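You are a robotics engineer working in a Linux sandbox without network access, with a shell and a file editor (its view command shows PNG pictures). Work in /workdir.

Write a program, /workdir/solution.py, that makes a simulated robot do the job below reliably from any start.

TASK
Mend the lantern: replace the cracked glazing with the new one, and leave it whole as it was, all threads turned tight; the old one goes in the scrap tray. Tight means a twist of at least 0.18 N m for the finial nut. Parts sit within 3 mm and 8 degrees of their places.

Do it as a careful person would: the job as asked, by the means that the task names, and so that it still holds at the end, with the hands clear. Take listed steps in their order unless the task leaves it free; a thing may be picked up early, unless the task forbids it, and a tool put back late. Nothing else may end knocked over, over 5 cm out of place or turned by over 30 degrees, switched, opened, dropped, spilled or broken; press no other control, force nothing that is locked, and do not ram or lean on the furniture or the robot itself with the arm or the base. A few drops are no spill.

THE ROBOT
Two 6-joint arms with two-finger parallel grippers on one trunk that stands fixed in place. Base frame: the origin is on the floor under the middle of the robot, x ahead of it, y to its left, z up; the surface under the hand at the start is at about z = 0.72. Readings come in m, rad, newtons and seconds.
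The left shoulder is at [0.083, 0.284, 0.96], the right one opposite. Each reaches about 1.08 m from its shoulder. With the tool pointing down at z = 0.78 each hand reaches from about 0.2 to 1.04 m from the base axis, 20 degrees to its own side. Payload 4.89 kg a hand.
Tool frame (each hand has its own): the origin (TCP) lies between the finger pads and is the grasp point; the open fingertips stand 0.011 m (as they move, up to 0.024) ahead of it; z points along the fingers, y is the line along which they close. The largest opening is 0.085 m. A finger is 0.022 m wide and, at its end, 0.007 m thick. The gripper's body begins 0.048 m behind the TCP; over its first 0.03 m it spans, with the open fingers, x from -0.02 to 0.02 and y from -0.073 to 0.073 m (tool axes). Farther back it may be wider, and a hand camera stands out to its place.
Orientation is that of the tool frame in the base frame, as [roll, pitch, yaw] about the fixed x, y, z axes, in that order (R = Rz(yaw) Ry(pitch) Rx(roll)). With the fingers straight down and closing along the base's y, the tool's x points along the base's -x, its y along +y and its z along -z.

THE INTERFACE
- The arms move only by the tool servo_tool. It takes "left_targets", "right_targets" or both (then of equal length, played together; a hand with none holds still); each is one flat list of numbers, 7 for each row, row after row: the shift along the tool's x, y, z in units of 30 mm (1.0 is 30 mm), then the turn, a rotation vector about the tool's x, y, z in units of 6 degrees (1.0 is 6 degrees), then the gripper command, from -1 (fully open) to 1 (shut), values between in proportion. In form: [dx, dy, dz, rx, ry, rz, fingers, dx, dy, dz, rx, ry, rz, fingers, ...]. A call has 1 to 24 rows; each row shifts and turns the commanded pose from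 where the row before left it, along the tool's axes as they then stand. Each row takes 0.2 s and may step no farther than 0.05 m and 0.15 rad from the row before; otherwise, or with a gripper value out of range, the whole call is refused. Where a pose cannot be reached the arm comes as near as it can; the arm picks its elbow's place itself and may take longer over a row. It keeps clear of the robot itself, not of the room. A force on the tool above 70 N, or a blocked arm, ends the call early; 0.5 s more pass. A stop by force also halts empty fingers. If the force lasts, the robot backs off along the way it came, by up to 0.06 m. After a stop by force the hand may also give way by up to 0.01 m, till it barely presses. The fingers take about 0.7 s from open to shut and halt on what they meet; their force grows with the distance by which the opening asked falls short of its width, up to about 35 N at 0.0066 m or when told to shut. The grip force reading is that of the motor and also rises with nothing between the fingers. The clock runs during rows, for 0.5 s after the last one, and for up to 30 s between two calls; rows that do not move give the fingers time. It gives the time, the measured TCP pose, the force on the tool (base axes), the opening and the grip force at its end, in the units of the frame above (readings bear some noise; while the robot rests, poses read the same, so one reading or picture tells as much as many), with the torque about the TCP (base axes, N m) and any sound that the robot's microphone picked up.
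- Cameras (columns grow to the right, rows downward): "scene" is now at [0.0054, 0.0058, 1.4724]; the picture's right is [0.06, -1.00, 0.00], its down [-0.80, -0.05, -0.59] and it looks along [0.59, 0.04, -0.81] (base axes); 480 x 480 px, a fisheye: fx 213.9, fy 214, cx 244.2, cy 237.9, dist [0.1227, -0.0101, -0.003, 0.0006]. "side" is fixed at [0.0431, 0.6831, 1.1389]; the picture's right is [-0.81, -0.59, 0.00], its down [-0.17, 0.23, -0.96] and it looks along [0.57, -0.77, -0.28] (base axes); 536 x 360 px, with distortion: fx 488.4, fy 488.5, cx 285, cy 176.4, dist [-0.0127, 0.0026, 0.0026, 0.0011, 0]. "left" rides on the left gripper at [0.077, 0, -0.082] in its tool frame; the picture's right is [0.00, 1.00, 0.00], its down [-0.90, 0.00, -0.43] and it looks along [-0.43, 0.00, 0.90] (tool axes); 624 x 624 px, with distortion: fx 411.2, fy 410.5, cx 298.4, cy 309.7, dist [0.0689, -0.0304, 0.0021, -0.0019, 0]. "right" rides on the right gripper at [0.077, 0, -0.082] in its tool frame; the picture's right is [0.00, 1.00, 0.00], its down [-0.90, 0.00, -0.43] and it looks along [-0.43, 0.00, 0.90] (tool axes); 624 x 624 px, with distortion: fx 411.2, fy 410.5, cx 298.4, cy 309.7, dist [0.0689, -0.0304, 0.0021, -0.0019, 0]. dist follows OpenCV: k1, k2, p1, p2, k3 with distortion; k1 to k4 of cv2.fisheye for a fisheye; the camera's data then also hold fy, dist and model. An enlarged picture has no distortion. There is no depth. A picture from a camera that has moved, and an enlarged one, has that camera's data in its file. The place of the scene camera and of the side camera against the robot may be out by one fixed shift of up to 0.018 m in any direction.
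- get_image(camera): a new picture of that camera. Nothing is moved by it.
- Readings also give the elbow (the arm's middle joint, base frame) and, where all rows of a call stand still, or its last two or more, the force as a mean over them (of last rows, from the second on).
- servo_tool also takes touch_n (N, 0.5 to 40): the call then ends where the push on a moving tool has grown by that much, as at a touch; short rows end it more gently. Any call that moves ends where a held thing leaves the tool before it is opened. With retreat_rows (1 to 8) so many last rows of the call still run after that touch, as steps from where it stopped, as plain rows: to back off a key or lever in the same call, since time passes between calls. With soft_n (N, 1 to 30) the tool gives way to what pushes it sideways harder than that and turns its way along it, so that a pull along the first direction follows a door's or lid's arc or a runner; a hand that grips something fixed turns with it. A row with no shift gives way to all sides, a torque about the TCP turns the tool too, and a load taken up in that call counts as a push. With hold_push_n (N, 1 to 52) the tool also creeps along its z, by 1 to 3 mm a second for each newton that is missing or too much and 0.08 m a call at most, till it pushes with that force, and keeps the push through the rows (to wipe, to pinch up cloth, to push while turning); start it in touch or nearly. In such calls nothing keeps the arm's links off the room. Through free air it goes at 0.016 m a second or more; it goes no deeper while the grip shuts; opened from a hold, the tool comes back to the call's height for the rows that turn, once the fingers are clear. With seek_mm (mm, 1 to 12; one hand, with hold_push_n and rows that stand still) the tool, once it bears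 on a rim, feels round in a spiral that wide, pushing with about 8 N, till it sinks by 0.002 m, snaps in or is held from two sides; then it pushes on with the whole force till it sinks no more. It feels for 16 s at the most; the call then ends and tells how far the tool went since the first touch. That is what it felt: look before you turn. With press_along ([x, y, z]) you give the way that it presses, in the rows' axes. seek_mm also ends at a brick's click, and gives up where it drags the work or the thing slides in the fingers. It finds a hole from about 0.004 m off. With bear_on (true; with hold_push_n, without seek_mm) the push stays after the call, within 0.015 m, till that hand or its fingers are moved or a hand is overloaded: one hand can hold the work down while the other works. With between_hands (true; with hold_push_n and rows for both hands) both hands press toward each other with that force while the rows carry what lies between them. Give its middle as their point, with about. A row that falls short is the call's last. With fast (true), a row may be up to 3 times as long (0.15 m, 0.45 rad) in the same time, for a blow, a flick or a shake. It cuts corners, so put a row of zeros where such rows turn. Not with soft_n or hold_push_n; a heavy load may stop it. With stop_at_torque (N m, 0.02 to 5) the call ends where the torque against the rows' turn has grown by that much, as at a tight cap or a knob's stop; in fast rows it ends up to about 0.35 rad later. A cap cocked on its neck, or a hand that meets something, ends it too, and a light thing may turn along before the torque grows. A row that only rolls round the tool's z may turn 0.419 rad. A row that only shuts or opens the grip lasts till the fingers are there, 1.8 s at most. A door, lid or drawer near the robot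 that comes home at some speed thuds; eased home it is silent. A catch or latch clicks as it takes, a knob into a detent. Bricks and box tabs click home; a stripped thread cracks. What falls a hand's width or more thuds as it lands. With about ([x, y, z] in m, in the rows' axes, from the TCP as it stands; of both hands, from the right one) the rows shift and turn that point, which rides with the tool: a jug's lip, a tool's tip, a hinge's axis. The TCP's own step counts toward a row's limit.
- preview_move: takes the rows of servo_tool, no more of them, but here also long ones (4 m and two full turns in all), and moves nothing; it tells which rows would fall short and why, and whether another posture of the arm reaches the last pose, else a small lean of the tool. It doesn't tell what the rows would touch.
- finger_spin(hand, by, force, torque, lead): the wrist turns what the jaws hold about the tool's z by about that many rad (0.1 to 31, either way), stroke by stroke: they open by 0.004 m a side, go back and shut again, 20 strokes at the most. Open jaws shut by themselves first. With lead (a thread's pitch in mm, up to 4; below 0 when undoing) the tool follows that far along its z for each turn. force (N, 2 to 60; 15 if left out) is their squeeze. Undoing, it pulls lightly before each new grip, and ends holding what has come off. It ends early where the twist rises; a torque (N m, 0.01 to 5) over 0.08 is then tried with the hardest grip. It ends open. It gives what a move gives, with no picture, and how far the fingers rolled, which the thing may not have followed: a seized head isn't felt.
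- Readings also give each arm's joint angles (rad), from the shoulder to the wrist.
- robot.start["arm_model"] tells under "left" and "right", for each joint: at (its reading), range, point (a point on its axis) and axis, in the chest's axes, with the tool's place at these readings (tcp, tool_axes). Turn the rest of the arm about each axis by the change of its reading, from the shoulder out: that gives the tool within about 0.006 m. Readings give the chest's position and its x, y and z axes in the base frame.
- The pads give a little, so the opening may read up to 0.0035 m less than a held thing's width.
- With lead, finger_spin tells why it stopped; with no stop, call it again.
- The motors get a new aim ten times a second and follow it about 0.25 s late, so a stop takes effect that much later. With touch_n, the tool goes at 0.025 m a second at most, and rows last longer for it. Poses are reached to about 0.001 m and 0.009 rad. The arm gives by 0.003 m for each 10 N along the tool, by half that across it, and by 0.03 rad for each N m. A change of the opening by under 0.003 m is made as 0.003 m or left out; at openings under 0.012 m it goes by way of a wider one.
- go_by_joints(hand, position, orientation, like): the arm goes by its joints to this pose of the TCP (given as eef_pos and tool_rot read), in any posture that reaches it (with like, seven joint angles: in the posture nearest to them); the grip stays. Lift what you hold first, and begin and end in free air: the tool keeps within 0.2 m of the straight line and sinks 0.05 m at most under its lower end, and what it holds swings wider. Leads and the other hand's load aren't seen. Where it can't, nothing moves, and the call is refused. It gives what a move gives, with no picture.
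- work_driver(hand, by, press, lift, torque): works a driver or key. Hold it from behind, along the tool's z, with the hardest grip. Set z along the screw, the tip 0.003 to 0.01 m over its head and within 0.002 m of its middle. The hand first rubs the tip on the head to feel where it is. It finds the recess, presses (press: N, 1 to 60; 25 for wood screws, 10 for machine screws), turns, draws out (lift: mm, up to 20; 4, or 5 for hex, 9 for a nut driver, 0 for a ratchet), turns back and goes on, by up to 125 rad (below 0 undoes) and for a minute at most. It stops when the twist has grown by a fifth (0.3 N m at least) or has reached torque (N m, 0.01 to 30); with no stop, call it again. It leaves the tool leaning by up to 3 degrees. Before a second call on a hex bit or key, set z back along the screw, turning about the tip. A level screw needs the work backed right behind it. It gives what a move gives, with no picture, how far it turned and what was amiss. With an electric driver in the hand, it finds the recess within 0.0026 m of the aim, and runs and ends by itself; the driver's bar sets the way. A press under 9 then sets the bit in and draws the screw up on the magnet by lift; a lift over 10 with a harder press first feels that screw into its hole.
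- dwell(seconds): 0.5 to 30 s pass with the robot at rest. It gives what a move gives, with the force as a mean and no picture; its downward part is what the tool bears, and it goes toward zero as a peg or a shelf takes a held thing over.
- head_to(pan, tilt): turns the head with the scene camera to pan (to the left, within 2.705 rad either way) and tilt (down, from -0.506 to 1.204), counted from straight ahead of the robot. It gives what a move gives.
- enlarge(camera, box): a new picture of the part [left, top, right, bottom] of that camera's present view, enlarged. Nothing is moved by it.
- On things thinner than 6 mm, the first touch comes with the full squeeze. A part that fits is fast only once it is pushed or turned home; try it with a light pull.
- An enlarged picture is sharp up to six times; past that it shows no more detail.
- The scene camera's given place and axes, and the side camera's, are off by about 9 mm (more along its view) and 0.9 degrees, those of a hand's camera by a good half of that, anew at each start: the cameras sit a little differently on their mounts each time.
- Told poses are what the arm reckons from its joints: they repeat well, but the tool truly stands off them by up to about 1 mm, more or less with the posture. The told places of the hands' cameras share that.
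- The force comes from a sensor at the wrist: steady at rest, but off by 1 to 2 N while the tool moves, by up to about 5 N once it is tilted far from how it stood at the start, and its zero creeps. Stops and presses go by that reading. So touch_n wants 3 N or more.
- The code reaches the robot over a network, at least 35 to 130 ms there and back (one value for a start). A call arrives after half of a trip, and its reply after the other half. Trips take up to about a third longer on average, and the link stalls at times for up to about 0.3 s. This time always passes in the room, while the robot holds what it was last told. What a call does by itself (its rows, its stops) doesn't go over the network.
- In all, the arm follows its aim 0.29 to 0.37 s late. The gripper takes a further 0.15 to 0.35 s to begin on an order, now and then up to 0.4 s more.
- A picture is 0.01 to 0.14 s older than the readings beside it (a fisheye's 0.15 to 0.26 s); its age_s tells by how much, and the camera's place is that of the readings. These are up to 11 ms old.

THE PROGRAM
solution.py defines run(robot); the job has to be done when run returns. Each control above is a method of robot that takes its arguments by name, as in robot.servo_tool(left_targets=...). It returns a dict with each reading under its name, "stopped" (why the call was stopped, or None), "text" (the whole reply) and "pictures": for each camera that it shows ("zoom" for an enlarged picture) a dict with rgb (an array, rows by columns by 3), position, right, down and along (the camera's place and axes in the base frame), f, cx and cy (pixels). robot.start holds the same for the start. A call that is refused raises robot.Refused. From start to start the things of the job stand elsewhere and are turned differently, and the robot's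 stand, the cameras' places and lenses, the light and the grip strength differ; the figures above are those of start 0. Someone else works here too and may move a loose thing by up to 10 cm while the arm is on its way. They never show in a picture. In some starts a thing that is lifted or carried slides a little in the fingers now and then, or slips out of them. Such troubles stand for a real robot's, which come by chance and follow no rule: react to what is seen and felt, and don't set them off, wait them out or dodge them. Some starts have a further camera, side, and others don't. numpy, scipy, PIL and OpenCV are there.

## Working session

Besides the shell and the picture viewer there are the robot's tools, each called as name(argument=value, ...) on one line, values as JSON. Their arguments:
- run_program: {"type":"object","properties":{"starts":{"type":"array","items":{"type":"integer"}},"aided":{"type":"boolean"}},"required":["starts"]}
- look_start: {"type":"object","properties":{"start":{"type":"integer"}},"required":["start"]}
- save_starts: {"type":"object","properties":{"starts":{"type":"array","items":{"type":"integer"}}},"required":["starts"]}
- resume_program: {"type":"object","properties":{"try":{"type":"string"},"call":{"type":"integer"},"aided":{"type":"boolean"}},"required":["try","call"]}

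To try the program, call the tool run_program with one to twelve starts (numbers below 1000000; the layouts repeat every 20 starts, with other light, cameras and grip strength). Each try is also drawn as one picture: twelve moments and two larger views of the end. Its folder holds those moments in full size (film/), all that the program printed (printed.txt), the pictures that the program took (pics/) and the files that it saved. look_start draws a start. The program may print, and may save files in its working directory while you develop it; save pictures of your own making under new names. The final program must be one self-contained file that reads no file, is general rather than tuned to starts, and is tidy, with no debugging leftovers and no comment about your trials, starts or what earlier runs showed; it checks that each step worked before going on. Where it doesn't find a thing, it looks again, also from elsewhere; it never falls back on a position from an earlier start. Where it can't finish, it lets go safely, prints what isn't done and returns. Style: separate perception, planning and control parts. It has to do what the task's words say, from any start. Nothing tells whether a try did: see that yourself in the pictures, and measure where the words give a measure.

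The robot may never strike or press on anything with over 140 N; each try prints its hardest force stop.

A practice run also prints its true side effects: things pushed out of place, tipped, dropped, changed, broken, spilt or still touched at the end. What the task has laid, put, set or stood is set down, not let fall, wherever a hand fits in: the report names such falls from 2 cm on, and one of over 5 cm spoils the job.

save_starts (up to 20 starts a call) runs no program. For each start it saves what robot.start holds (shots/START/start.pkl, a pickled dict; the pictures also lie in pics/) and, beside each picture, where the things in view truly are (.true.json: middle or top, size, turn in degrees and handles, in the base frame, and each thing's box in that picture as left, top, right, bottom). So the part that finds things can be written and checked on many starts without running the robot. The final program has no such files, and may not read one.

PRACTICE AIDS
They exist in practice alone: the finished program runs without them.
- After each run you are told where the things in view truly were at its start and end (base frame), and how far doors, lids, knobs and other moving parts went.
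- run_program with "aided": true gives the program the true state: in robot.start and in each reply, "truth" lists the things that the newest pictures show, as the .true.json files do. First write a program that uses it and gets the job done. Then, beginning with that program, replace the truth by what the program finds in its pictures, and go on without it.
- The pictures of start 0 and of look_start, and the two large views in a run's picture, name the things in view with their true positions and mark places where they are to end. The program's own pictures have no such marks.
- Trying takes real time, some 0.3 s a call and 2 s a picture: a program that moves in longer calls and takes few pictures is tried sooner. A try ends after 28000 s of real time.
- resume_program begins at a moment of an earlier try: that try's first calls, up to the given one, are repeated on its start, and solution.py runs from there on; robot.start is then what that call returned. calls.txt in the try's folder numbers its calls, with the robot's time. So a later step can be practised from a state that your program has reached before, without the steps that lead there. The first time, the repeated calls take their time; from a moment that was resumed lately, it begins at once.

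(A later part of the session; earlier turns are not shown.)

run_program(starts=[0,7,10,11,12,15], aided=true)

```text
start 0: the program ran to its end; ended at 3111 s after 1594 calls; force stops 0; side effects: none; picture: runs/016_start0/film.png
truly, at the start (base frame, m): new glazing middle [0.504, 0.278, 0.757], turned 34.0 degrees; lantern roof middle [0.49, 0.05, 0.846], turned -90.0 degrees; finial nut middle [0.49, 0.05, 0.874], turned -90.0 degrees; cracked glazing middle [0.49, 0.05, 0.811], turned -90.0 degrees; lantern scrap top [0.49, -0.115, 0.733], turned -90.0 degrees; scrap tray middle [0.49, -0.115, 0.74], turned -90.0 degrees; lantern foot middle [0.49, 0.05, 0.799], turned -90.0 degrees; stern lantern board middle [0.54, 0.05, 0.724], turned -90.0 degrees; stern lantern leaflet middle [0.818, 0.104, 0.853], turned -86.0 degrees
truly, at the end (base frame, m): new glazing middle [0.49, 0.05, 0.811], turned 30.0 degrees; lantern roof middle [0.332, -0.115, 0.748], turned -141.0 degrees; finial nut middle [0.342, -0.209, 0.733], turned -90.0 degrees; cracked glazing middle [0.492, -0.116, 0.761], turned 29.0 degrees; lantern scrap top [0.49, -0.116, 0.733], turned -90.0 degrees; scrap tray middle [0.49, -0.116, 0.74], turned -90.0 degrees; lantern foot middle [0.49, 0.05, 0.799], turned -90.0 degrees; stern lantern board middle [0.54, 0.05, 0.724], turned -90.0 degrees
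Trouble: the finial nut slipped out of the fingers.
EXP  found at [ 157.9 -250.    15.8] lean 90 err [ 0.4 -2.2  2.8] tilt 90
Trouble: the roof slipped out of the fingers.
EXP  found at [ 117.5 -176.6   12.2] lean 179 err [ 0.3  0.2 -0.8] tilt 180
Trouble: the cracked glazing slipped out of the fingers.
EXP  found at [-153.9  -80.4   15. ] lean 90 err [ 0.7 -0.6 -1. ] tilt 90
Trouble: the right arm fell short of its goal.
Trouble: the fingers did not get round the roof.
Trouble: the fingers did not get round the roof.
Trouble: the fingers did not get round the roof.
Trouble: the fingers did not get round the roof.
Trouble: the fingers did not get round the roof.
Trouble: the fingers did not get round the roof.
Giving up: the fingers did not get round the roof.
Not done: put on the roof; put on the nut and turn it tight; check the finished work.

start 7: the program ran to its end; ended at 240 s after 161 calls; force stops 0; side effects: none; picture: runs/016_start7/film.png
truly, at the start (base frame, m): new glazing middle [0.523, 0.047, 0.757], turned 160.0 degrees; lantern roof middle [0.49, -0.1, 0.846], turned -90.0 degrees; finial nut middle [0.49, -0.1, 0.874], turned -90.0 degrees; cracked glazing middle [0.49, -0.1, 0.811], turned -90.0 degrees; lantern scrap top [0.49, -0.265, 0.733], turned -90.0 degrees; lantern foot middle [0.49, -0.1, 0.799], turned -90.0 degrees; stern lantern leaflet middle [0.808, -0.024, 0.853], turned -91.0 degrees; stern lantern board middle [0.54, -0.1, 0.724], turned -90.0 degrees; scrap tray middle [0.49, -0.265, 0.74], turned -90.0 degrees
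truly, at the end (base frame, m): new glazing middle [0.523, 0.047, 0.757], turned 160.0 degrees; lantern roof middle [0.49, -0.099, 0.846], turned -90.0 degrees; finial nut middle [0.55, -0.273, 0.742], turned -80.0 degrees; cracked glazing middle [0.49, -0.099, 0.811], turned -90.0 degrees; lantern scrap top [0.435, -0.27, 0.733], turned -87.0 degrees; scrap tray middle [0.435, -0.27, 0.74], turned -87.0 degrees; lantern foot middle [0.49, -0.099, 0.799], turned -90.0 degrees; stern lantern board middle [0.54, -0.1, 0.724], turned -90.0 degrees; stern lantern leaflet middle [0.808, -0.024, 0.853], turned -91.0 degrees
Trouble: the finial nut slipped out of the fingers.
EXP  found at [  60.4 -173.6   12.4] lean 90 err [ 0.5  0.9 -0.6] tilt 90
Trouble: the hand has no room.
Trouble: the hand has no room.
Trouble: the hand has no room.
Trouble: the hand has no room.
Trouble: the hand has no room.
Giving up: the hand has no room.
Not done: take off the nut; take off the roof; put the cracked glazing in the scrap tray; put on the new glazing; put on the roof; put on the nut and

start 10: the program ran to its end; ended at 1358 s after 845 calls; force stops 0; side effects: none; picture: runs/016_start10/film.png
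truly, at the start (base frame, m): new glazing middle [0.425, 0.118, 0.757], turned -143.0 degrees; lantern roof middle [0.49, -0.05, 0.846], turned -90.0 degrees; finial nut middle [0.49, -0.05, 0.874], turned -90.0 degrees; cracked glazing middle [0.49, -0.05, 0.811], turned -90.0 degrees; lantern scrap top [0.49, -0.215, 0.733], turned -90.0 degrees; scrap tray middle [0.49, -0.215, 0.74], turned -90.0 degrees; lantern foot middle [0.49, -0.05, 0.799], turned -90.0 degrees; stern lantern leaflet middle [0.795, -0.093, 0.853], turned -95.0 degrees; stern lantern board middle [0.54, -0.05, 0.724], turned -90.0 degrees
truly, at the end (base frame, m): new glazing middle [0.425, 0.118, 0.757], turned -143.0 degrees; lantern roof middle [0.489, -0.05, 0.846], turned -88.0 degrees; finial nut middle [0.601, 0.074, 0.744], turned 4.0 degrees; cracked glazing middle [0.489, -0.05, 0.811], turned -89.0 degrees; lantern scrap top [0.642, 0.131, 0.747], turned -39.0 degrees; scrap tray middle [0.642, 0.131, 0.74], turned -39.0 degrees; lantern foot middle [0.489, -0.05, 0.799], turned -90.0 degrees; stern lantern board middle [0.54, -0.05, 0.724], turned -90.0 degrees; stern lantern leaflet middle [0.797, -0.093, 0.853], turned -95.0 degrees
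Trouble: the finial nut slipped out of the fingers.
EXP  found at [  45.1 -163.7   12. ] lean 121 err [-0.4 -2.5  3. ] tilt 121
Trouble: the fingers did not get round the finial nut.
Trouble: the fingers did not get round the finial nut.
Trouble: something is in the way of the finial nut.
Trouble: something is in the way of the finial nut.
Trouble: something is in the way of the finial nut.
Trouble: the fingers did not get round the finial nut.
Trouble: the fingers did not get round the finial nut.
Giving up: the fingers did not get round the finial nut.
Not done: take off the nut; take off the roof; put the cracked glazing in the scrap tray; put on the new glazing; put on the roof; put on the nut and

start 11: the program ran to its end; ended at 990 s after 726 calls; force stops 0; side effects: none; picture: runs/016_start11/film.png
truly, at the start (base frame, m): new glazing middle [0.685, 0.216, 0.757], turned -136.0 degrees; lantern roof middle [0.64, 0.05, 0.846], turned -90.0 degrees; finial nut middle [0.64, 0.05, 0.874], turned -90.0 degrees; cracked glazing middle [0.64, 0.05, 0.811], turned -90.0 degrees; lantern scrap top [0.64, -0.115, 0.733], turned -90.0 degrees; scrap tray middle [0.64, -0.115, 0.74], turned -90.0 degrees; lantern foot middle [0.64, 0.05, 0.799], turned -90.0 degrees
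truly, at the end (base frame, m): new glazing middle [0.685, 0.216, 0.757], turned -136.0 degrees; lantern roof middle [0.64, 0.05, 0.846], turned -90.0 degrees; finial nut middle [0.714, 0.034, 0.744], turned -16.0 degrees; cracked glazing middle [0.64, 0.05, 0.811], turned -90.0 degrees; lantern scrap top [0.64, -0.115, 0.733], turned -90.0 degrees; lantern foot middle [0.64, 0.05, 0.799], turned -90.0 degrees; stern lantern board middle [0.69, 0.05, 0.724], turned -90.0 degrees; scrap tray middle [0.64, -0.115, 0.74], turned -90.0 degrees; stern lantern leaflet middle [0.967, 0.112, 0.853], turned -89.0 degrees
Trouble: the finial nut slipped out of the fingers.
EXP  found at [ 73.  -15.7  15.5] lean 0 err [-2.   0.9  0.5] tilt 0
Trouble: the fingers did not get round the finial nut.
Trouble: the fingers did not get round the finial nut.
Trouble: the fingers did not get round the finial nut.
Trouble: the fingers did not get round the finial nut.
Trouble: the fingers did not get round the finial nut.
Giving up: the fingers did not get round the finial nut.
Not done: take off the nut; take off the roof; put the cracked glazing in the scrap tray; put on the new glazing; put on the roof; put on the nut and

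start 12: the program ran to its end; ended at 485 s after 297 calls; force stops 0; side effects: none; picture: runs/016_start12/film.png
truly, at the start (base frame, m): new glazing middle [0.519, 0.1, 0.757], turned 124.0 degrees; lantern roof middle [0.54, -0.1, 0.846], turned -90.0 degrees; finial nut middle [0.54, -0.1, 0.874], turned -90.0 degrees; cracked glazing middle [0.54, -0.1, 0.811], turned -90.0 degrees; lantern scrap top [0.54, -0.265, 0.733], turned -90.0 degrees; scrap tray middle [0.54, -0.265, 0.74], turned -90.0 degrees; lantern foot middle [0.54, -0.1, 0.799], turned -90.0 degrees
truly, at the end (base frame, m): new glazing middle [0.519, 0.1, 0.757], turned 124.0 degrees; lantern roof middle [0.54, -0.1, 0.846], turned -90.0 degrees; finial nut middle [0.783, -0.326, 0.735], turned 60.0 degrees; cracked glazing middle [0.54, -0.1, 0.811], turned -90.0 degrees; lantern scrap top [0.54, -0.265, 0.733], turned -90.0 degrees; stern lantern leaflet middle [0.881, -0.059, 0.853], turned -89.0 degrees; scrap tray middle [0.54, -0.265, 0.74], turned -90.0 degrees; stern lantern board middle [0.59, -0.1, 0.724], turned -90.0 degrees; lantern foot middle [0.54, -0.1, 0.799], turned -90.0 degrees
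Trouble: the finial nut slipped out of the fingers.
Trouble: the finial nut is not to be found.
EXP  found at [ 236.8 -222.4   13. ] lean 1 err [-6.1  4.6  7. ] tilt 0
Trouble: the hand has no room.
Trouble: the hand has no room.
Trouble: the hand has no room.
Trouble: the hand has no room.
Giving up: the hand has no room.
Not done: take off the nut; take off the roof; put the cracked glazing in the scrap tray; put on the new glazing; put on the roof; put on the nut and

start 15: the program ran to its end; ended at 440 s after 280 calls; force stops 0; side effects: lantern cracked was dropped, not set down; picture: runs/016_start15/film.png
truly, at the start (base frame, m): new glazing middle [0.625, 0.142, 0.757], turned -19.0 degrees; lantern roof middle [0.59, 0.0, 0.846], turned -90.0 degrees; finial nut middle [0.59, 0.0, 0.874], turned -90.0 degrees; cracked glazing middle [0.59, 0.0, 0.811], turned -90.0 degrees; lantern scrap top [0.59, -0.165, 0.733], turned -90.0 degrees; scrap tray middle [0.59, -0.165, 0.74], turned -90.0 degrees; lantern foot middle [0.59, 0.0, 0.799], turned -90.0 degrees
truly, at the end (base frame, m): new glazing middle [0.625, 0.142, 0.757], turned -19.0 degrees; lantern roof middle [0.441, -0.118, 0.748], turned -1.0 degrees; finial nut middle [0.443, -0.259, 0.735], turned 15.0 degrees; cracked glazing middle [0.764, -0.034, 0.754], turned -150.0 degrees; lantern scrap top [0.59, -0.172, 0.733], turned -95.0 degrees; stern lantern leaflet middle [0.889, -0.064, 0.853], turned -92.0 degrees; stern lantern board middle [0.64, 0.0, 0.724], turned -90.0 degrees; lantern foot middle [0.591, -0.001, 0.799], turned -90.0 degrees; scrap tray middle [0.59, -0.172, 0.74], turned -95.0 degrees
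Trouble: the finial nut slipped out of the fingers.
EXP  found at [ 52.3 -85.9  16.9] lean 0 err [0.4 0.1 1.9] tilt 0
Trouble: the roof slipped out of the fingers.
EXP  found at [156.5 -66.6  12.9] lean 180 err [ 1.2  0.5 -0.1] tilt 180
Trouble: the cracked glazing slipped out of the fingers.
EXP  found at [173.8 -33.5  24.2] lean 90 err [ 1.5 -0.5 -0.8] tilt 90
Trouble: the hand has no room.
Trouble: the hand has no room.
Trouble: the hand has no room.
Trouble: the hand has no room.
Trouble: the hand has no room.
Giving up: the hand has no room.
Not done: put the cracked glazing in the scrap tray; put on the new glazing; put on the roof; put on the nut and turn it tight; check the finished wor
```

```bash
cd /workdir; show(){ n=$(grep -n -m1 "EXP drop" runs/016_start$1/out.txt | cut -d: -f1); sed -n "$n,$((n+$2))p" runs/016_start$1/out.txt | cut -c1-165; }; echo == 11; show 11 16; echo == 12; show 12 22; echo == 10; show 10 18
```

```text
== 11
EXP drop finial nut at [  67.2 -116.8  116.8] tilt 41
Trouble: the finial nut slipped out of the fingers.
p21 c134 scan finial nut q0.96 [712.   34.9 744.5] lean 0.2 yaw 28.5 err [-2.   0.9  0.5] tilt 0 cpu 0.5
EXP  found at [ 73.  -15.7  15.5] lean 0 err [-2.   0.9  0.5] tilt 0
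p22 c138 see finial nut [still_there<hover_over] q0.90 [712.8  34.7 745.7] lean 0.2 yaw 29.8 err [-1.2  0.7  1.7] tilt 0
grip finial nut right usual True slant 0 head 180 w 25 across 0 depth 5 rest 0 room 2.8
p23 c144 see finial nut [approach<close_in] q0.89 [713.9  34.4 744.6] lean 0.6 yaw 29.6 err [-0.1  0.4  0.6] tilt 0
   c145 t207.4 probe<approach<close_in [0.713, 0.0349, 0.7708] F[0.2, -0.1, 0.4] T0.01 w0.0408 stopped in row 9 (right hand): the force on the tool changed by as muc
p24 c146 see finial nut [approach<close_in] q0.90 [713.9  34.2 743.8] lean 0.5 yaw 29.7 err [-0.1  0.2 -0.2] tilt 0
p26 c154 scan finial nut q0.93 [712.3  35.  745.7] lean 0.1 yaw 0.6 err [-1.7  1.   1.7] tilt 0 cpu 0.5
p27 c158 see finial nut [still_there<hover_over] q0.90 [712.5  34.5 745.7] lean 0.1 yaw -0.6 err [-1.5  0.5  1.7] tilt 0
grip finial nut right usual True slant 0 head 179 w 25 across 0 depth 5 rest 0 room 2.8
p28 c164 see finial nut [approach<close_in] q0.88 [713.9  34.6 744.3] lean 0.6 yaw -0.2 err [-0.1  0.6  0.3] tilt 0
   c165 t234.4 probe<approach<close_in [0.7126, 0.0361, 0.7707] F[-0.2, 0.1, 0.3] T0.01 w0.0408 stopped in row 10 (right hand): the force on the tool changed by as m
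p29 c166 see finial nut [approach<close_in] q0.89 [714.3  34.4 743.9] lean 0.5 yaw -0.3 err [ 0.3  0.4 -0.1] tilt 0
p31 c174 scan finial nut q0.93 [712.   34.8 745.8] lean 0.1 yaw -0.5 err [-2.   0.8  1.8] tilt 0 cpu 0.6
p32 c178 see finial nut [still_there<hover_over] q0.91 [713.   34.7 745.5] lean 0.1 yaw -0.3 err [-1.   0.7  1.5] tilt 0
== 12
EXP drop finial nut at [  92.3 -160.5  117.8] tilt 41
Trouble: the finial nut slipped out of the fingers.
p23 tipped finial nut views 3 q0.20 [523.7 -98.1 900.1] lean 2.4 yaw -0.3 err [-259.3  227.9  165.1] tilt 0 cpu 17
p23 c142 scan finial nut q0.20 None  cpu 17.1
p27 tipped finial nut views 3 q0.19 [545.7 -96.1 859. ] lean 36.7 yaw -4.0 err [-237.3  229.9  124. ] tilt 0 cpu 16
p27 c158 scan finial nut q0.19 None  cpu 16.7
p31 tipped finial nut views 3 q0.14 [ 529.9 -109.7  876.1] lean 37.1 yaw 14.6 err [-253.1  216.3  141.1] tilt 0 cpu 15
p31 c174 scan finial nut q0.14 None  cpu 15.6
p35 tipped finial nut views 3 q0.17 [530.8 -98.1 867.5] lean 11.5 yaw 23.0 err [-252.2  227.9  132.5] tilt 0 cpu 16
p35 c191 scan finial nut q0.17 None  cpu 15.8
p40 tipped finial nut views 3 q0.17 [545.7 -96.8 858. ] lean 36.6 yaw -4.5 err [-237.3  229.2  123. ] tilt 0 cpu 15
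p43 tipped finial nut views 3 q0.09 [ 537.  -112.8  736.3] lean 154.4 yaw -64.7 err [-246.   213.2    1.3] tilt 0 cpu 6
p43 c220 scan finial nut q0.09 None  cpu 21.7
p47 tipped finial nut views 3 q0.19 [548.9 -89.2 893.5] lean 33.3 yaw 14.2 err [-234.1  236.8  158.5] tilt 0 cpu 17
p47 c236 scan finial nut q0.19 None  cpu 16.9
p51 tipped finial nut views 3 q0.18 [543.8 -94.1 856.9] lean 36.5 yaw -4.7 err [-239.2  231.9  121.9] tilt 0 cpu 17
p51 c252 scan finial nut q0.18 None  cpu 16.8
Trouble: the finial nut is not to be found.
p55 tipped finial nut views 3 q0.21 [545.8 -96.2 858.8] lean 36.5 yaw -4.7 err [-237.2  229.8  123.8] tilt 0 cpu 16
p55 c269 scan finial nut q0.21 None  cpu 16.3
p57 c274 scan finial nut q0.91 [ 776.9 -321.4  742. ] lean 1.5 yaw 21.8 err [-6.1  4.6  7. ] tilt 0 cpu 0.4
EXP  found at [ 236.8 -222.4   13. ] lean 1 err [-6.1  4.6  7. ] tilt 0
p58 c279 see finial nut [still_there<hover_over] q0.81 [ 782.2 -325.1  735.5] lean 0.2 yaw 44.5 err [-0.8  0.9  0.5] tilt 0
== 10
EXP drop finial nut at [  77.5 -134.9  117.4] tilt 24
Trouble: the finial nut slipped out of the fingers.
p24 tipped finial nut views 3 q0.79 [ 534.6 -214.5  741. ] lean 120.8 yaw -38.6 err [-0.4 -2.5  3. ] tilt 121 cpu 28
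p24 c151 scan finial nut q0.79 [ 534.6 -214.5  741. ] lean 120.8 yaw -38.6 err [-0.4 -2.5  3. ] tilt 121 cpu 28.9
EXP  found at [  45.1 -163.7   12. ] lean 121 err [-0.4 -2.5  3. ] tilt 121
p25 c155 see finial nut [still_there<hover_over] q0.77 [ 533.9 -212.9  740.5] lean 120.3 yaw -38.9 err [-1.1 -0.9  2.5] tilt 121
grip finial nut right usual False slant 30 head -100 w 25 across -4 depth 5 rest 30 room 4.5
p26 c161 see finial nut [approach<close_in] q0.85 [ 534.6 -212.9  738.7] lean 120.9 yaw -39.6 err [-0.4 -0.9  0.7] tilt 121
   c162 t253.5 probe<approach<close_in [0.5385, -0.195, 0.7761] F[-0.5, 0.7, 1.6] T0.11 w0.0407 stopped in row 8 (right hand): the force on the tool changed by as mu
p27 c163 see finial nut [approach<close_in] q0.81 [ 534.4 -213.   738.8] lean 121.1 yaw -39.6 err [-0.6 -1.   0.8] tilt 121
p32 tipped finial nut views 3 q0.78 [ 534.6 -213.6  738.8] lean 121.0 yaw -11.3 err [-0.4 -1.6  0.8] tilt 121 cpu 26
p32 c182 scan finial nut q0.78 [ 534.6 -213.6  738.8] lean 121.0 yaw -11.3 err [-0.4 -1.6  0.8] tilt 121 cpu 26.2
p33 c186 see finial nut [still_there<hover_over] q0.79 [ 534.1 -212.8  739.8] lean 120.2 yaw -10.6 err [-0.9 -0.8  1.8] tilt 121
grip finial nut right usual False slant 30 head -100 w 25 across -4 depth 5 rest 30 room 4.5
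p34 c192 see finial nut [approach<close_in] q0.78 [ 534.5 -212.8  738.9] lean 120.4 yaw -9.6 err [-0.5 -0.8  0.9] tilt 121
   c193 t314.8 probe<approach<close_in [0.5374, -0.1959, 0.7757] F[0.3, 0.3, 1.4] T0.06 w0.0407 stopped in row 8 (right hand): the force on the tool changed by as mu
p35 c194 see finial nut [approach<close_in] q0.82 [ 534.4 -212.8  738.9] lean 120.5 yaw -9.7 err [-0.6 -0.8  0.9] tilt 121
p40 tipped finial nut views 3 q0.78 [ 534.4 -213.6  738.6] lean 121.1 yaw -9.7 err [-0.6 -1.6  0.6] tilt 121 cpu 26
p40 c213 scan finial nut q0.78 [ 534.4 -213.6  738.6] lean 121.1 yaw -9.7 err [-0.6 -1.6  0.6] tilt 121 cpu 26.4
```

```bash
cd /workdir && n=$(grep -n -m1 "EXP drop" runs/016_start0/out.txt | cut -d: -f1); sed -n "$n,$((n+112))p" runs/016_start0/out.txt | grep -v "see lantern" | sed 's/\[[a-z_<]*\] //' | cut -c1-140
```

```text
EXP drop finial nut at [ 109.3 -190.   117.5] tilt 49
Trouble: the finial nut slipped out of the fingers.
p24 tipped finial nut views 3 q0.63 [ 648.4 -200.2  744.8] lean 89.6 yaw 2.9 err [ 0.4 -2.2  2.8] tilt 90 cpu 27
p24 c148 scan finial nut q0.63 [ 648.4 -200.2  744.8] lean 89.6 yaw 2.9 err [ 0.4 -2.2  2.8] tilt 90 cpu 28.2
EXP  found at [ 157.9 -250.    15.8] lean 90 err [ 0.4 -2.2  2.8] tilt 90
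p25 c152 see finial nut q0.68 [ 648.4 -198.4  742.6] lean 89.7 yaw 3.9 err [ 0.4 -0.4  0.6] tilt 90
grip finial nut right usual False slant 0 head 7 w 25 across 0 depth 9 rest 90 room 31.4
p26 c158 see finial nut q0.70 [ 648.3 -198.2  742.6] lean 89.7 yaw 6.1 err [ 0.3 -0.2  0.6] tilt 90
p27 c160 see finial nut q0.81 [ 648.6 -198.3  742.5] lean 89.9 yaw 3.9 err [ 0.6 -0.3  0.5] tilt 90
p28 c164 hold finial nut q0.77 [-7.6  0.4 17. ] lean 90.5 at [ 648.3 -199.1  902.7] err [ 0.3 -0.1 -0.3] tilt 90
carry finial nut to [ 341.8 -208.6  732.3] lean 90.0 yaw 0.1 slant 1 axis [ 0.  0. -1.] of 1052
p29 c170 hold finial nut q0.79 [-7.6  0.1 17.1] lean 90.5 at [ 342.1 -208.8  792.4] err [1.1 0.2 0.4] tilt 90
p30 c172 hold finial nut q0.82 [-7.3 -0.  16.5] lean 90.6 at [ 342.4 -208.7  732.8] err [ 0.4  0.3 -0.2] tilt 90
lower finial nut off [ 0.5 -0.1  0.5]
p31 c175 see finial nut q0.76 [ 342.6 -208.7  732.9] lean 89.8 yaw 0.6 err [ 0.6  0.3 -0.1] tilt 90
grip roof right usual True slant 0 head 0 w 56 across 0 depth 7 rest 0 room 10.0
p33 c186 see roof q0.72 [490.7  49.9 845.8] lean 0.1 yaw 0.2 err [ 0.7 -0.1 -0.2] tilt 0
p34 c188 see roof q0.74 [491.2  49.9 845.6] lean 0.1 yaw 0.2 err [ 1.2 -0.1 -0.4] tilt 0
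p35 c192 hold roof q0.75 [-0.   0.3 10.2] lean 0.2 at [491.   50.3 916.9] err [ 1.   0.3 -0.1] tilt 0
   c194 t297.3 put_aside [0.599, -0.0618, 0.9275] F[-1.1, 1.2, 0.0] T-0.16 w0.0848  ['heard: thud']
EXP drop roof at [ 107.7 -112.4  130.3] tilt 40
Trouble: the roof slipped out of the fingers.
p40 tipped roof views 3 q0.71 [ 608.3 -126.8  741.2] lean 179.2 yaw -3.9 err [ 0.3  0.2 -0.8] tilt 180 cpu 46
p40 c215 scan roof q0.71 [ 608.3 -126.8  741.2] lean 179.2 yaw -3.9 err [ 0.3  0.2 -0.8] tilt 180 cpu 47.1
EXP  found at [ 117.5 -176.6   12.2] lean 179 err [ 0.3  0.2 -0.8] tilt 180
p41 c219 see roof q0.72 [ 608.7 -126.9  742.3] lean 179.1 yaw -4.1 err [0.7 0.1 0.3] tilt 180
grip roof right usual False slant 22 head 26 w 65 across 4 depth 12 rest 90 room 11.6
p42 c225 see roof q0.70 [ 608.6 -126.7  741.9] lean 179.9 yaw -4.0 err [ 0.6  0.3 -0.1] tilt 180
p43 c227 see roof q0.72 [ 608.7 -126.7  741.8] lean 179.8 yaw -3.9 err [ 0.7  0.3 -0.2] tilt 180
p44 c231 hold roof q0.68 [ 4.9 -0.   9.2] lean 157.5 at [ 595.1 -133.4  917.7] err [ 1.1  0.6 -0.3] tilt 180
carry roof to [ 341.6 -108.6  747.8] lean 90.0 yaw -29.9 slant 68 axis [ 0.5 -0.8 -0.4] of 112
   c234 t383.8 move<travel<travel [0.3359, -0.1001, 0.9291] F[0.3, -3.9, -3.4] T0.22 w0.0643  
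   c235 t386.2 move<set_down<park [0.3368, -0.1, 0.8063] F[-0.2, -3.9, -3.5] T0.29 w0.0643  
p45 c236 hold roof q0.75 [ 5.4 -0.   9.3] lean 157.4 at [ 342.2 -109.2  807.7] err [ 0.2 -0.2 -0.3] tilt 90
p46 c238 hold roof q0.76 [ 5.2 -0.2  9.4] lean 157.4 at [ 342.8 -108.6  747.7] err [ 0.8 -0.6 -0.3] tilt 90
lower roof off [ 1.1  0.  -0.1]
   c240 t395.1 move<let_go<set_down [0.3151, -0.0641, 0.7639] F[0.7, -4.6, -3.1] T0.21 w0.0804  
p47 c241 see roof q0.67 [ 342.3 -109.   747.7] lean 89.8 yaw -29.8 err [ 0.3 -1.  -0.3] tilt 90
   c242 t396.9 open<close_in<pick [0.3152, -0.0642, 0.7639] F[0.6, -4.5, -3.1] T0.21 w0.0664  
   c243 t399.9 move<rise<travel [0.3148, -0.0647, 0.9542] F[0.2, -4.1, -3.4] T0.23 w0.0664  
grip cracked glazing right usual True slant 0 head 0 w 50 across 0 depth -1 rest 0 room 12.0
p49 c254 see cracked glazing q0.96 [490.9  50.2 810.5] lean 0.3 yaw 0.1 err [ 0.9  0.2 -0.5] tilt 0
p50 c256 see cracked glazing q0.93 [491.1  50.1 810.9] lean 0.0 yaw 0.1 err [ 1.1  0.1 -0.1] tilt 0
p51 c260 hold cracked glazing q0.82 [ 0.1  0.  22.8] lean 0.2 at [490.6  50.1 924.7] err [ 0.6  0.1 -0.3] tilt 0
   c262 t425.9 take<scrap [0.4899, -0.0285, 0.9474] F[-0.2, 0.5, -0.4] T-0.05 w0.0853  ['heard: thud']
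EXP drop cracked glazing at [  0.  -77.9 148.1] tilt 19
Trouble: the cracked glazing slipped out of the fingers.
p59 tipped cracked glazing views 3 q0.90 [336.7 -30.6 744. ] lean 90.1 yaw -76.2 err [ 0.7 -0.6 -1. ] tilt 90 cpu 30
p59 c286 scan cracked glazing q0.90 [336.7 -30.6 744. ] lean 90.1 yaw -76.2 err [ 0.7 -0.6 -1. ] tilt 90 cpu 33.6
EXP  found at [-153.9  -80.4   15. ] lean 90 err [ 0.7 -0.6 -1. ] tilt 90
p60 c290 see cracked glazing q0.94 [337.  -30.5 744.7] lean 90.0 yaw -76.6 err [ 1.  -0.5 -0.3] tilt 90
grip cracked glazing right usual False slant 45 head 73 w 58 across 0 depth 12 rest 0 room 19.1
p61 c296 see cracked glazing q0.94 [336.6 -30.5 744.6] lean 89.6 yaw 43.5 err [ 0.6 -0.5 -0.4] tilt 90
p62 c298 see cracked glazing q0.95 [336.7 -30.3 744.9] lean 90.1 yaw -76.7 err [ 0.7 -0.3 -0.1] tilt 90
p63 c302 hold cracked glazing q1.00 [ 0.2 -0.2  6. ] lean 136.1 at [341.7 -15.8 928.3] err [0.7 0.2 0.3] tilt 90
carry cracked glazing to [341.3  51.4 747.8] lean 180.0 yaw -149.9 slant 44 axis [ 0.7  0.  -0.7] of 335
p64 c307 hold cracked glazing q0.93 [-0.4  0.5  6.9] lean 136.0 at [342.4  51.6 807.2] err [0.4 0.6 0.2] tilt 179
p65 c309 hold cracked glazing q0.98 [-0.6  0.5  7.3] lean 135.6 at [341.8  51.2 748.3] err [0.8 0.2 0.3] tilt 180
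lower cracked glazing off [ 0.5 -0.2  0.5]
   c311 t521.6 move<let_go<set_down [0.3071, 0.0498, 0.7833] F[-0.7, -2.7, -4.3] T0.24 w0.0736  
p66 c313 see cracked glazing q0.93 [341.9  51.2 748. ] lean 179.8 yaw -150.1 err [0.9 0.2 0. ] tilt 180
p67 c319 see cracked glazing q0.90 [341.4  51.1 747.7] lean 179.9 yaw -150.0 err [ 0.4  0.1 -0.3] tilt 180
grip cracked glazing right usual True slant 0 head -30 w 50 across 0 depth -1 rest 0 room 36.7
p68 c325 see cracked glazing q0.87 [341.6  51.  747.6] lean 179.8 yaw -150.0 err [ 0.6 -0.  -0.4] tilt 180
p69 c327 see cracked glazing q0.87 [341.6  50.9 747.8] lean 179.9 yaw -150.0 err [ 0.6 -0.1 -0.2] tilt 180
p70 c331 hold cracked glazing q0.89 [-0.2  0.5 20.8] lean 179.9 at [341.4  51.6 926.1] err [ 1.4 -0.4  0.1] tilt 180
carry cracked glazing to [ 491.8 -117.9  760.8] lean 180.0 yaw -120.1 slant 0 axis [-0.  0. -1.] of 6
p71 c335 see scrap tray q0.89 [ 492.4 -116.4  739.8] lean 0.0 yaw -0.4 err [ 2.4 -0.4 -0.2] tilt 0
p72 c337 hold cracked glazing q0.90 [-0.5 -0.1 20.9] lean 179.8 at [ 492.9 -116.1  820.7] err [ 0.9 -0.1 -0.3] tilt 180
p73 c339 hold cracked glazing q0.87 [-0.4 -0.2 20.6] lean 179.8 at [ 493.2 -116.1  761.1] err [ 1.2 -0.1  0.1] tilt 180
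lower cracked glazing off [0.9 0.4 0.3]
p74 c342 see cracked glazing q0.91 [ 492.8 -116.1  760.7] lean 179.9 yaw -120.7 err [ 0.8 -0.1 -0.3] tilt 180
p75 c343 see scrap tray q0.91 [ 494.8 -116.7  739.8] lean 0.0 yaw -0.5 err [ 4.8 -0.7 -0.2] tilt 0
p76 c344 see cracked glazing q0.91 [ 492.8 -116.1  760.7] lean 179.9 yaw -120.7 err [ 0.8 -0.1 -0.3] tilt 180
p77 c350 see new glazing q0.80 [504.8 277.9 757.6] lean 0.0 yaw 4.4 err [ 0.8 -0.1  0.6] tilt 0
grip new glazing right usual True slant 0 head 4 w 50 across 0 depth -1 rest 0 room 90.2
p78 c356 see new glazing q0.87 [505.  277.7 757. ] lean 0.0 yaw 4.5 err [ 1.  -0.3  0. ] tilt 0
p79 c358 see new glazing q0.85 [505.2 278.2 756.8] lean 0.1 yaw 4.5 err [ 1.2  0.2 -0.2] tilt 0
p80 c362 hold new glazing q0.93 [ 0.7  0.  22.1] lean 0.3 at [504.8 277.9 924.2] err [ 0.8 -0.1  0.2] tilt 0
Trouble: the right arm fell short of its goal.
carry new glazing to [481.  211.6 756.8] lean 0.0 yaw 0.1 slant 0 axis [ 0. -0. -1.] of 1104
p81 c370 hold new glazing q0.88 [ 0.3  0.2 21.9] lean 0.3 at [481.3 211.9 816.7] err [ 1.3 -0.1 -0.3] tilt 0
p82 c372 hold new glazing q0.88 [ 0.1 -0.2 22. ] lean 0.3 at [482.2 211.7 756.9] err [ 1.2 -0.3 -0.1] tilt 0
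lower new glazing off [1.2 0.  0.1]
p83 c375 see new glazing q0.89 [482.2 211.5 756.9] lean 0.1 yaw 0.3 err [ 1.2 -0.5 -0.1] tilt 0
p84 c380 see new glazing q0.83 [481.6 211.8 757.4] lean 0.1 yaw 0.3 err [ 0.6 -0.2  0.4] tilt 0
grip new glazing right usual True slant 0 head 0 w 50 across 0 depth -1 rest 0 room 43.1
p85 c386 see new glazing q0.88 [482.  211.7 757.1] lean 0.1 yaw 0.3 err [ 1.  -0.3  0.1] tilt 0
p86 c388 see new glazing q0.87 [482.1 211.7 756.8] lean 0.1 yaw 0.3 err [ 1.1 -0.3 -0.2] tilt 0
p87 c392 hold new glazing q0.86 [-0.5 -0.2 22.4] lean 0.4 at [481.4 212.2 924.6] err [1.4 0.2 0.6] tilt 0
carry new glazing to [490.6  49.8 810.9] lean 0.1 yaw 0.2 slant 0 axis [ 0. -0. -1.] of 6
p89 c397 hold new glazing q0.84 [-0.3  0.2 22.8] lean 0.2 at [489.7  50.8 924.9] err [ 0.7 -0.2 -0.1] tilt 0
p91 c400 hold new glazing q0.80 [-0.3  0.3 23. ] lean 0.3 at [490.9  49.2 827.8] err [ 0.9  0.2 -0.2] tilt 0
p93 c404 hold new glazing q0.83 [-0.5  0.  23. ] lean 0.3 at [491.   49.5 810.8] err [ 1.  -0.5 -0.2] tilt 0
lower new glazing off [ 0.2 -0.5 -0.2]
p94 c407 see new glazing q0.96 [490.5  49.7 810.7] lean 0.3 yaw 0.1 err [ 0.5 -0.3 -0.3] tilt 0
p96 c409 see new glazing q0.96 [490.5  49.7 810.7] lean 0.3 yaw 0.1 err [ 0.5 -0.3 -0.3] tilt 0
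p97 c415 see roof q0.20 None 
p103 tipped roof views 3 q0.64 [ 333.  -114.   745.5] lean 90.1 yaw 38.3 err [ 1.   1.  -2.5] tilt 90 cpu 50
p103 c433 scan roof q0.64 [ 333.  -114.   745.5] lean 90.1 yaw 38.3 err [ 1.   1.  -2.5] tilt 90 cpu 51.4
p104 c436 see roof q0.64 [ 332.6 -114.8  749.5] lean 89.7 yaw 38.2 err [0.6 0.2 1.5] tilt 90
grip roof right usual False slant 45 head -52 w 65 across 0 depth 12 rest 20 room 14.7
p105 c442 see roof q0.67 [ 333.3 -114.4  747.7] lean 90.4 yaw 38.9 err [ 1.3  0.6 -0.3] tilt 90
p106 c444 see roof q0.52 None 
p112 tipped roof views 3 q0.64 [ 333.  -114.7  746.2] lean 90.1 yaw 38.6 err [ 1.   0.3 -1.8] tilt 90 cpu 50
p112 c464 scan roof q0.64 [ 333.  -114.7  746.2] lean 90.1 yaw 38.6 err [ 1.   0.3 -1.8] tilt 90 cpu 51.5
p113 c468 see roof q0.63 [ 332.6 -114.9  749.3] lean 89.7 yaw 38.2 err [0.6 0.1 1.3] tilt 90
```

```bash
cd /workdir; wc -l src/*.py dev/*.py; cat mk.sh; cat src/1_geometry.py
```

```text
   269 src/1_geometry.py
   345 src/2_perception.py
   282 src/3_planning.py
   225 src/4_control.py
   421 src/5_job.py
    85 dev/aided.py
    75 dev/aided2.py
    34 dev/aided_lib.py
    17 dev/anom.py
    57 dev/ba.py
    60 dev/base.py
    73 dev/base2.py
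    24 dev/dims.py
    25 dev/drop.py
     9 dev/ed.py
    34 dev/exp.py
    69 dev/harness.py
    16 dev/mont.py
     4 dev/run_tail.py
    18 dev/show.py
    14 dev/sideview.py
    26 dev/t1.py
    30 dev/t2.py
    21 dev/t3.py
    13 dev/t4.py
    12 dev/t5.py
     9 dev/t6.py
    23 dev/t7.py
   138 dev/vis.py
  2428 total
#!/bin/bash
cd /workdir
cat src/[1-5]_*.py > solution.py
[ -n "$1" ] && cat dev/harness.py >> solution.py
[ -n "$2" ] && cat "$2" >> solution.py
python3 -c "import ast;exec(open('solution.py').read())" && wc -l solution.py
"""Mend the lantern: swap its cracked glazing for the new one and close it up again.

The nut and the roof are taken off and put aside, the cracked glazing goes into the scrap tray,
the new glazing, the roof and the nut go on, and the nut is turned tight.

The file has five parts: models, perception, planning, control and the job that joins them.
Lengths are in metres and angles in radians, save for the profiles of the shapes (millimetres).
"""
import functools
import itertools
from collections import namedtuple
from dataclasses import dataclass

import cv2
import numpy as np
from scipy.optimize import least_squares
from scipy.spatial.distance import cdist
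from scipy.spatial.transform import Rotation


class Trouble(Exception):
    """A step did not work out."""


class Dropped(Trouble):
    """The held thing is no longer between the fingers."""

    def __init__(self, thing):
        super().__init__(f"the {thing.name} slipped out of the fingers")
        self.thing = thing


# ==================================================================================================
# Models: poses, the things of the job and the hand
# ==================================================================================================

X, Y, Z = np.eye(3)
FINGERS_DOWN = np.diag([-1.0, 1.0, -1.0])
TABLE_HEIGHT = 0.72
MAT_THICKNESS = 0.009
WIDEST_OPENING = 0.0853


def turn(vector):
    """The rotation matrix of a rotation vector."""
    return cv2.Rodrigues(np.asarray(vector, float))[0]


def turn_vector(matrix):
    return Rotation.from_matrix(matrix).as_rotvec()


def tipping(axis):
    """The rotation vector that tips the vertical onto a unit axis by the shortest way."""
    hinge = np.cross(Z, axis)
    sine = np.linalg.norm(hinge)
    return (hinge / sine if sine > 1e-9 else X) * np.arctan2(sine, axis[2])


def wrap(angle, period=2 * np.pi):
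    return (angle + period / 2) % period - period / 2


class Pose:
    """A place p and an orientation R. Calling it maps points from its frame to the outer one."""

    def __init__(self, p=(0, 0, 0), R=np.eye(3)):
        self.p, self.R = np.array(p, float), np.array(R, float)

    def __call__(self, points):
        return np.asarray(points) @ self.R.T + self.p

    def __matmul__(self, other):
        return Pose(self(other.p), self.R @ other.R)

    def inverse(self):
        return Pose(-self.R.T @ self.p, self.R.T)

    def shifted(self, shift):
        return Pose(self.p + shift, self.R)

    def at_height(self, z):
        return Pose([*self.p[:2], z], self.R)

    def spun(self, angle):
        """This pose turned about its own z axis."""
        return Pose(self.p, self.R @ turn(angle * Z))

    def nudged(self, change):
        """This pose after a shift and a turn (six numbers) along the outer axes."""
        return Pose(self.p + change[:3], turn(change[3:]) @ self.R)

    def levelled(self):
        """This pose with its z axis set plumb, up or down."""
        return Pose(self.p, turn(-tipping(np.copysign(1, self.R[2, 2]) * self.axis)) @ self.R)

    def backed(self, distance):
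        """This pose drawn back along its own z axis."""
        return self.shifted(-distance * self.axis)

    @property
    def axis(self):
        return self.R[:, 2]

    @property
    def lean(self):
        return np.arccos(np.clip(self.R[2, 2], -1, 1))

    @property
    def yaw(self):
        level = self.levelled().R
        return np.arctan2(level[1, 0], level[0, 0])


def hand_pose(place, yaw=0.0, tilt=(0, 0, 0)):
    """A tool pose with the fingers down, turned about the vertical and then tilted."""
    return Pose(place, turn(tilt) @ turn(yaw * Z) @ FINGERS_DOWN)


def normals_of(quads):
    normals = np.cross(quads[:, 2] - quads[:, 0], quads[:, 3] - quads[:, 1])
    return normals / np.linalg.norm(normals, axis=1, keepdims=True)


class Shape:
    """Solids round one axis. Each is (sides, profile), a profile a list of (apothem, height).

    Solids of up to six sides show their upright edges; the others look round.
    """

    def __init__(self, solids, middle=0.0):
        self.solids = [(sides, [(r, z - middle) for r, z in profile]) for sides, profile in solids]
        vertices, faces, edges = [], [], []
        for sides, profile in self.solids:
            angles = np.pi / 2 + np.pi / sides * (1 + 2 * np.arange(sides))
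            ring = np.stack([np.cos(angles), np.sin(angles)], 1) / np.cos(np.pi / sides)
            vertex0, face0, bands = len(vertices), len(faces), len(profile) - 1
            vertices += [(*(r * corner), z) for r, z in profile for corner in ring]
            for band, k in itertools.product(range(bands), range(sides)):
                a, b = vertex0 + band * sides + k, vertex0 + band * sides + (k + 1) % sides
                face = len(faces)
                faces.append((a, b, b + sides, a + sides))
                if profile[band][0] > 0:
                    edges.append((a, b, face, face0 + (band - 1) % bands * sides + k, True))
                if profile[band][1] != profile[band + 1][1]:
                    beside = face0 + band * sides + (k - 1) % sides
                    edges.append((a, a + sides, face, beside, sides <= 6))
        self.vertices = np.array(vertices) / 1000
        self.quads = self.vertices[np.array(faces)]
        self.normals = normals_of(self.quads)
        self.edges = np.array(edges, int)
        self.radius = np.linalg.norm(self.vertices, axis=1).max()
        self.points = self.along(self.edges, self.lengths(self.vertices, self.edges) / 0.006 + 1)[0]

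    @staticmethod
    def lengths(ends, edges):
        return np.linalg.norm(ends[edges[:, 1]] - ends[edges[:, 0]], axis=1)

    def along(self, edges, counts):
        """Points spread along edges, so many to each, and the edge of each point."""
        counts = np.round(counts).astype(int)
        edge = np.repeat(np.arange(len(edges)), counts)
        share = (np.arange(len(edge)) - (np.cumsum(counts) - counts)[edge] + 0.5) / counts[edge]
        start, end = self.vertices[edges[edge, 0]], self.vertices[edges[edge, 1]]
        return start + (end - start) * share[:, None], edge

    def facing(self, eye):
        """Which faces are turned toward an eye that is given in the shape's frame."""
        return np.einsum("ij,ij->i", self.normals, eye - self.quads[:, 0]) > 0

    def depth(self, orientation=np.eye(3)):
        """How far the shape reaches below its middle, upright or turned so."""
        return -(self.vertices @ orientation[2]).min()


@dataclass(frozen=True, eq=False)
class Thing:
    """A thing of the job. Its frame lies in its middle, with two flat sides facing along y."""

    name: str
    shape: Shape
    folds: int                  # how many turns about its axis look alike
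    reversible: bool = False    # whether it is the same upside down
    width: float = 0.0          # across the sides that the fingers take
    waist: float = 0.0          # the height of those sides' middle over its own
    hold: float = 0.0           # how far over its middle the TCP lies in a grip from above
    layer: int = 0              # how many parts lie under it on the lantern
    seat: float = 0.0           # the height of its middle over the foot's on the lantern
    entry: float = 0.0          # how far over its seat it may first meet the lantern

    @property
    def period(self):
        return 2 * np.pi / self.folds


FOOT_SHAPE = Shape([
    (4, [(0, 0), (57.6, 0), (57.6, 14.4), (44, 14.4), (44, 17.7), (0, 17.7)]),
    (6, [(0, 44), (14, 44), (27.1, 51), (27.1, 54), (21, 54), (21, 59), (0, 59)]),
    (16, [(0, 59), (7, 59), (7, 84.2), (2.85, 84.2), (2.85, 140), (0, 140)])], 70)
GLAZING_SHAPE = Shape([(6, [(21.2, 0), (25, 0), (25, 56), (21.2, 56), (21.2, 0)])], 28)
ROOF_SHAPE = Shape([
    (6, [(0, 0), (21, 0), (21, 6), (28, 6), (28, 14.9), (24.2, 14.9), (19.9, 21.9), (10.25, 26),
         (0, 26)])], 13)
NUT_SHAPE = Shape([
    (12, [(0, 14), (3.25, 14), (3.25, 0), (7.9, 0), (7.9, 3.1), (12.56, 3.1), (12.56, 12), (4.8, 17),
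          (6.7, 20), (1.45, 30), (0, 30)])], 15)
TRAY_SHAPE = Shape([(4, [(0, 0), (55, 0), (55, 21), (51.5, 21), (51.5, 4), (0, 4)])], 11)

FOOT = Thing("lantern", FOOT_SHAPE, 2)
TRAY = Thing("scrap tray", TRAY_SHAPE, 4)
OLD_GLAZING, NEW_GLAZING = (
    Thing(name, GLAZING_SHAPE, 6, reversible=True, width=0.050, hold=0.022, seat=0.012, entry=0.006)
    for name in ("cracked glazing", "new glazing"))
ROOF = Thing("roof", ROOF_SHAPE, 6, width=0.056, waist=-0.0025, hold=0.011,
             layer=1, seat=0.047, entry=0.036)
NUT = Thing("finial nut", NUT_SHAPE, 12, width=0.0253, waist=-0.0075, hold=0.012,
            layer=2, seat=0.075, entry=0.010)

BRASS_RADIUS = 0.035
TRAY_WIDTH, TRAY_FLOOR = 0.11, 0.004
THREAD_PITCH = 0.001
THREAD_LENGTH = 0.006
CUBE = Shape([(4, [(0, -1000), (1000, -1000), (1000, 1000), (0, 1000)])])


@functools.lru_cache(None)
def lantern_shape(parts):
    """The foot with these parts on their seats, in the foot's frame."""
    return Shape([(sides, [(r, z + 1000 * thing.seat) for r, z in profile])
                  for thing in (FOOT, *parts) for sides, profile in thing.shape.solids])


def finger_tip(opening):
    """How far the fingertips stand ahead of the TCP."""
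    return np.sqrt(0.05715 ** 2 - (opening / 2 - 0.005) ** 2) - 0.0321


def gripper_boxes(opening):
    """Fingers, knuckles and palm as boxes (middle, half size) in the tool frame."""
    tip = finger_tip(opening)
    boxes = [((0, 0, -0.075), (0.038, 0.05, 0.027))]
    for side in (-1, 1):
        boxes.append(((0, side * (opening / 2 + 0.006), tip - 0.021), (0.0115, 0.007, 0.021)))
        boxes.append(((0, side * (opening / 2 + 0.025), tip - 0.06), (0.017, 0.024, 0.032)))
    return np.array(boxes)


def hand_boxes(opening):
    """The gripper's boxes with the camera and the wrist's last link."""
    behind = [((0.077, 0, -0.115), (0.028, 0.035, 0.05)), ((0, 0, -0.2), (0.05, 0.05, 0.1))]
    return np.concatenate([gripper_boxes(opening), behind])


def hand_corners(opening):
    boxes, signs = hand_boxes(opening), list(itertools.product((-1, 1), repeat=3))
    return (boxes[:, :1] + boxes[:, 1:] * signs).reshape(-1, 3)


def wrist_points(tool, base):
    """The middles of the wrist's joints and a point of the forearm, for an arm at this base."""
    centre, side = tool(-0.242 * Z), np.sign(base[1])
    span = (centre - base) * [1, 1, 0]
    distance = np.linalg.norm(span)
    outward = turn(side * np.arcsin(min(0.134 / distance, 1)) * Z) @ span / distance
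    aside = np.cross(Z, outward)
    link = np.cross(tool.axis, aside)
    joint = centre - 0.1 * link / np.linalg.norm(link)
    forearm = joint + 0.127 * side * aside
    return np.array([centre, joint, forearm, forearm + 0.07 * (Z - outward)])
```

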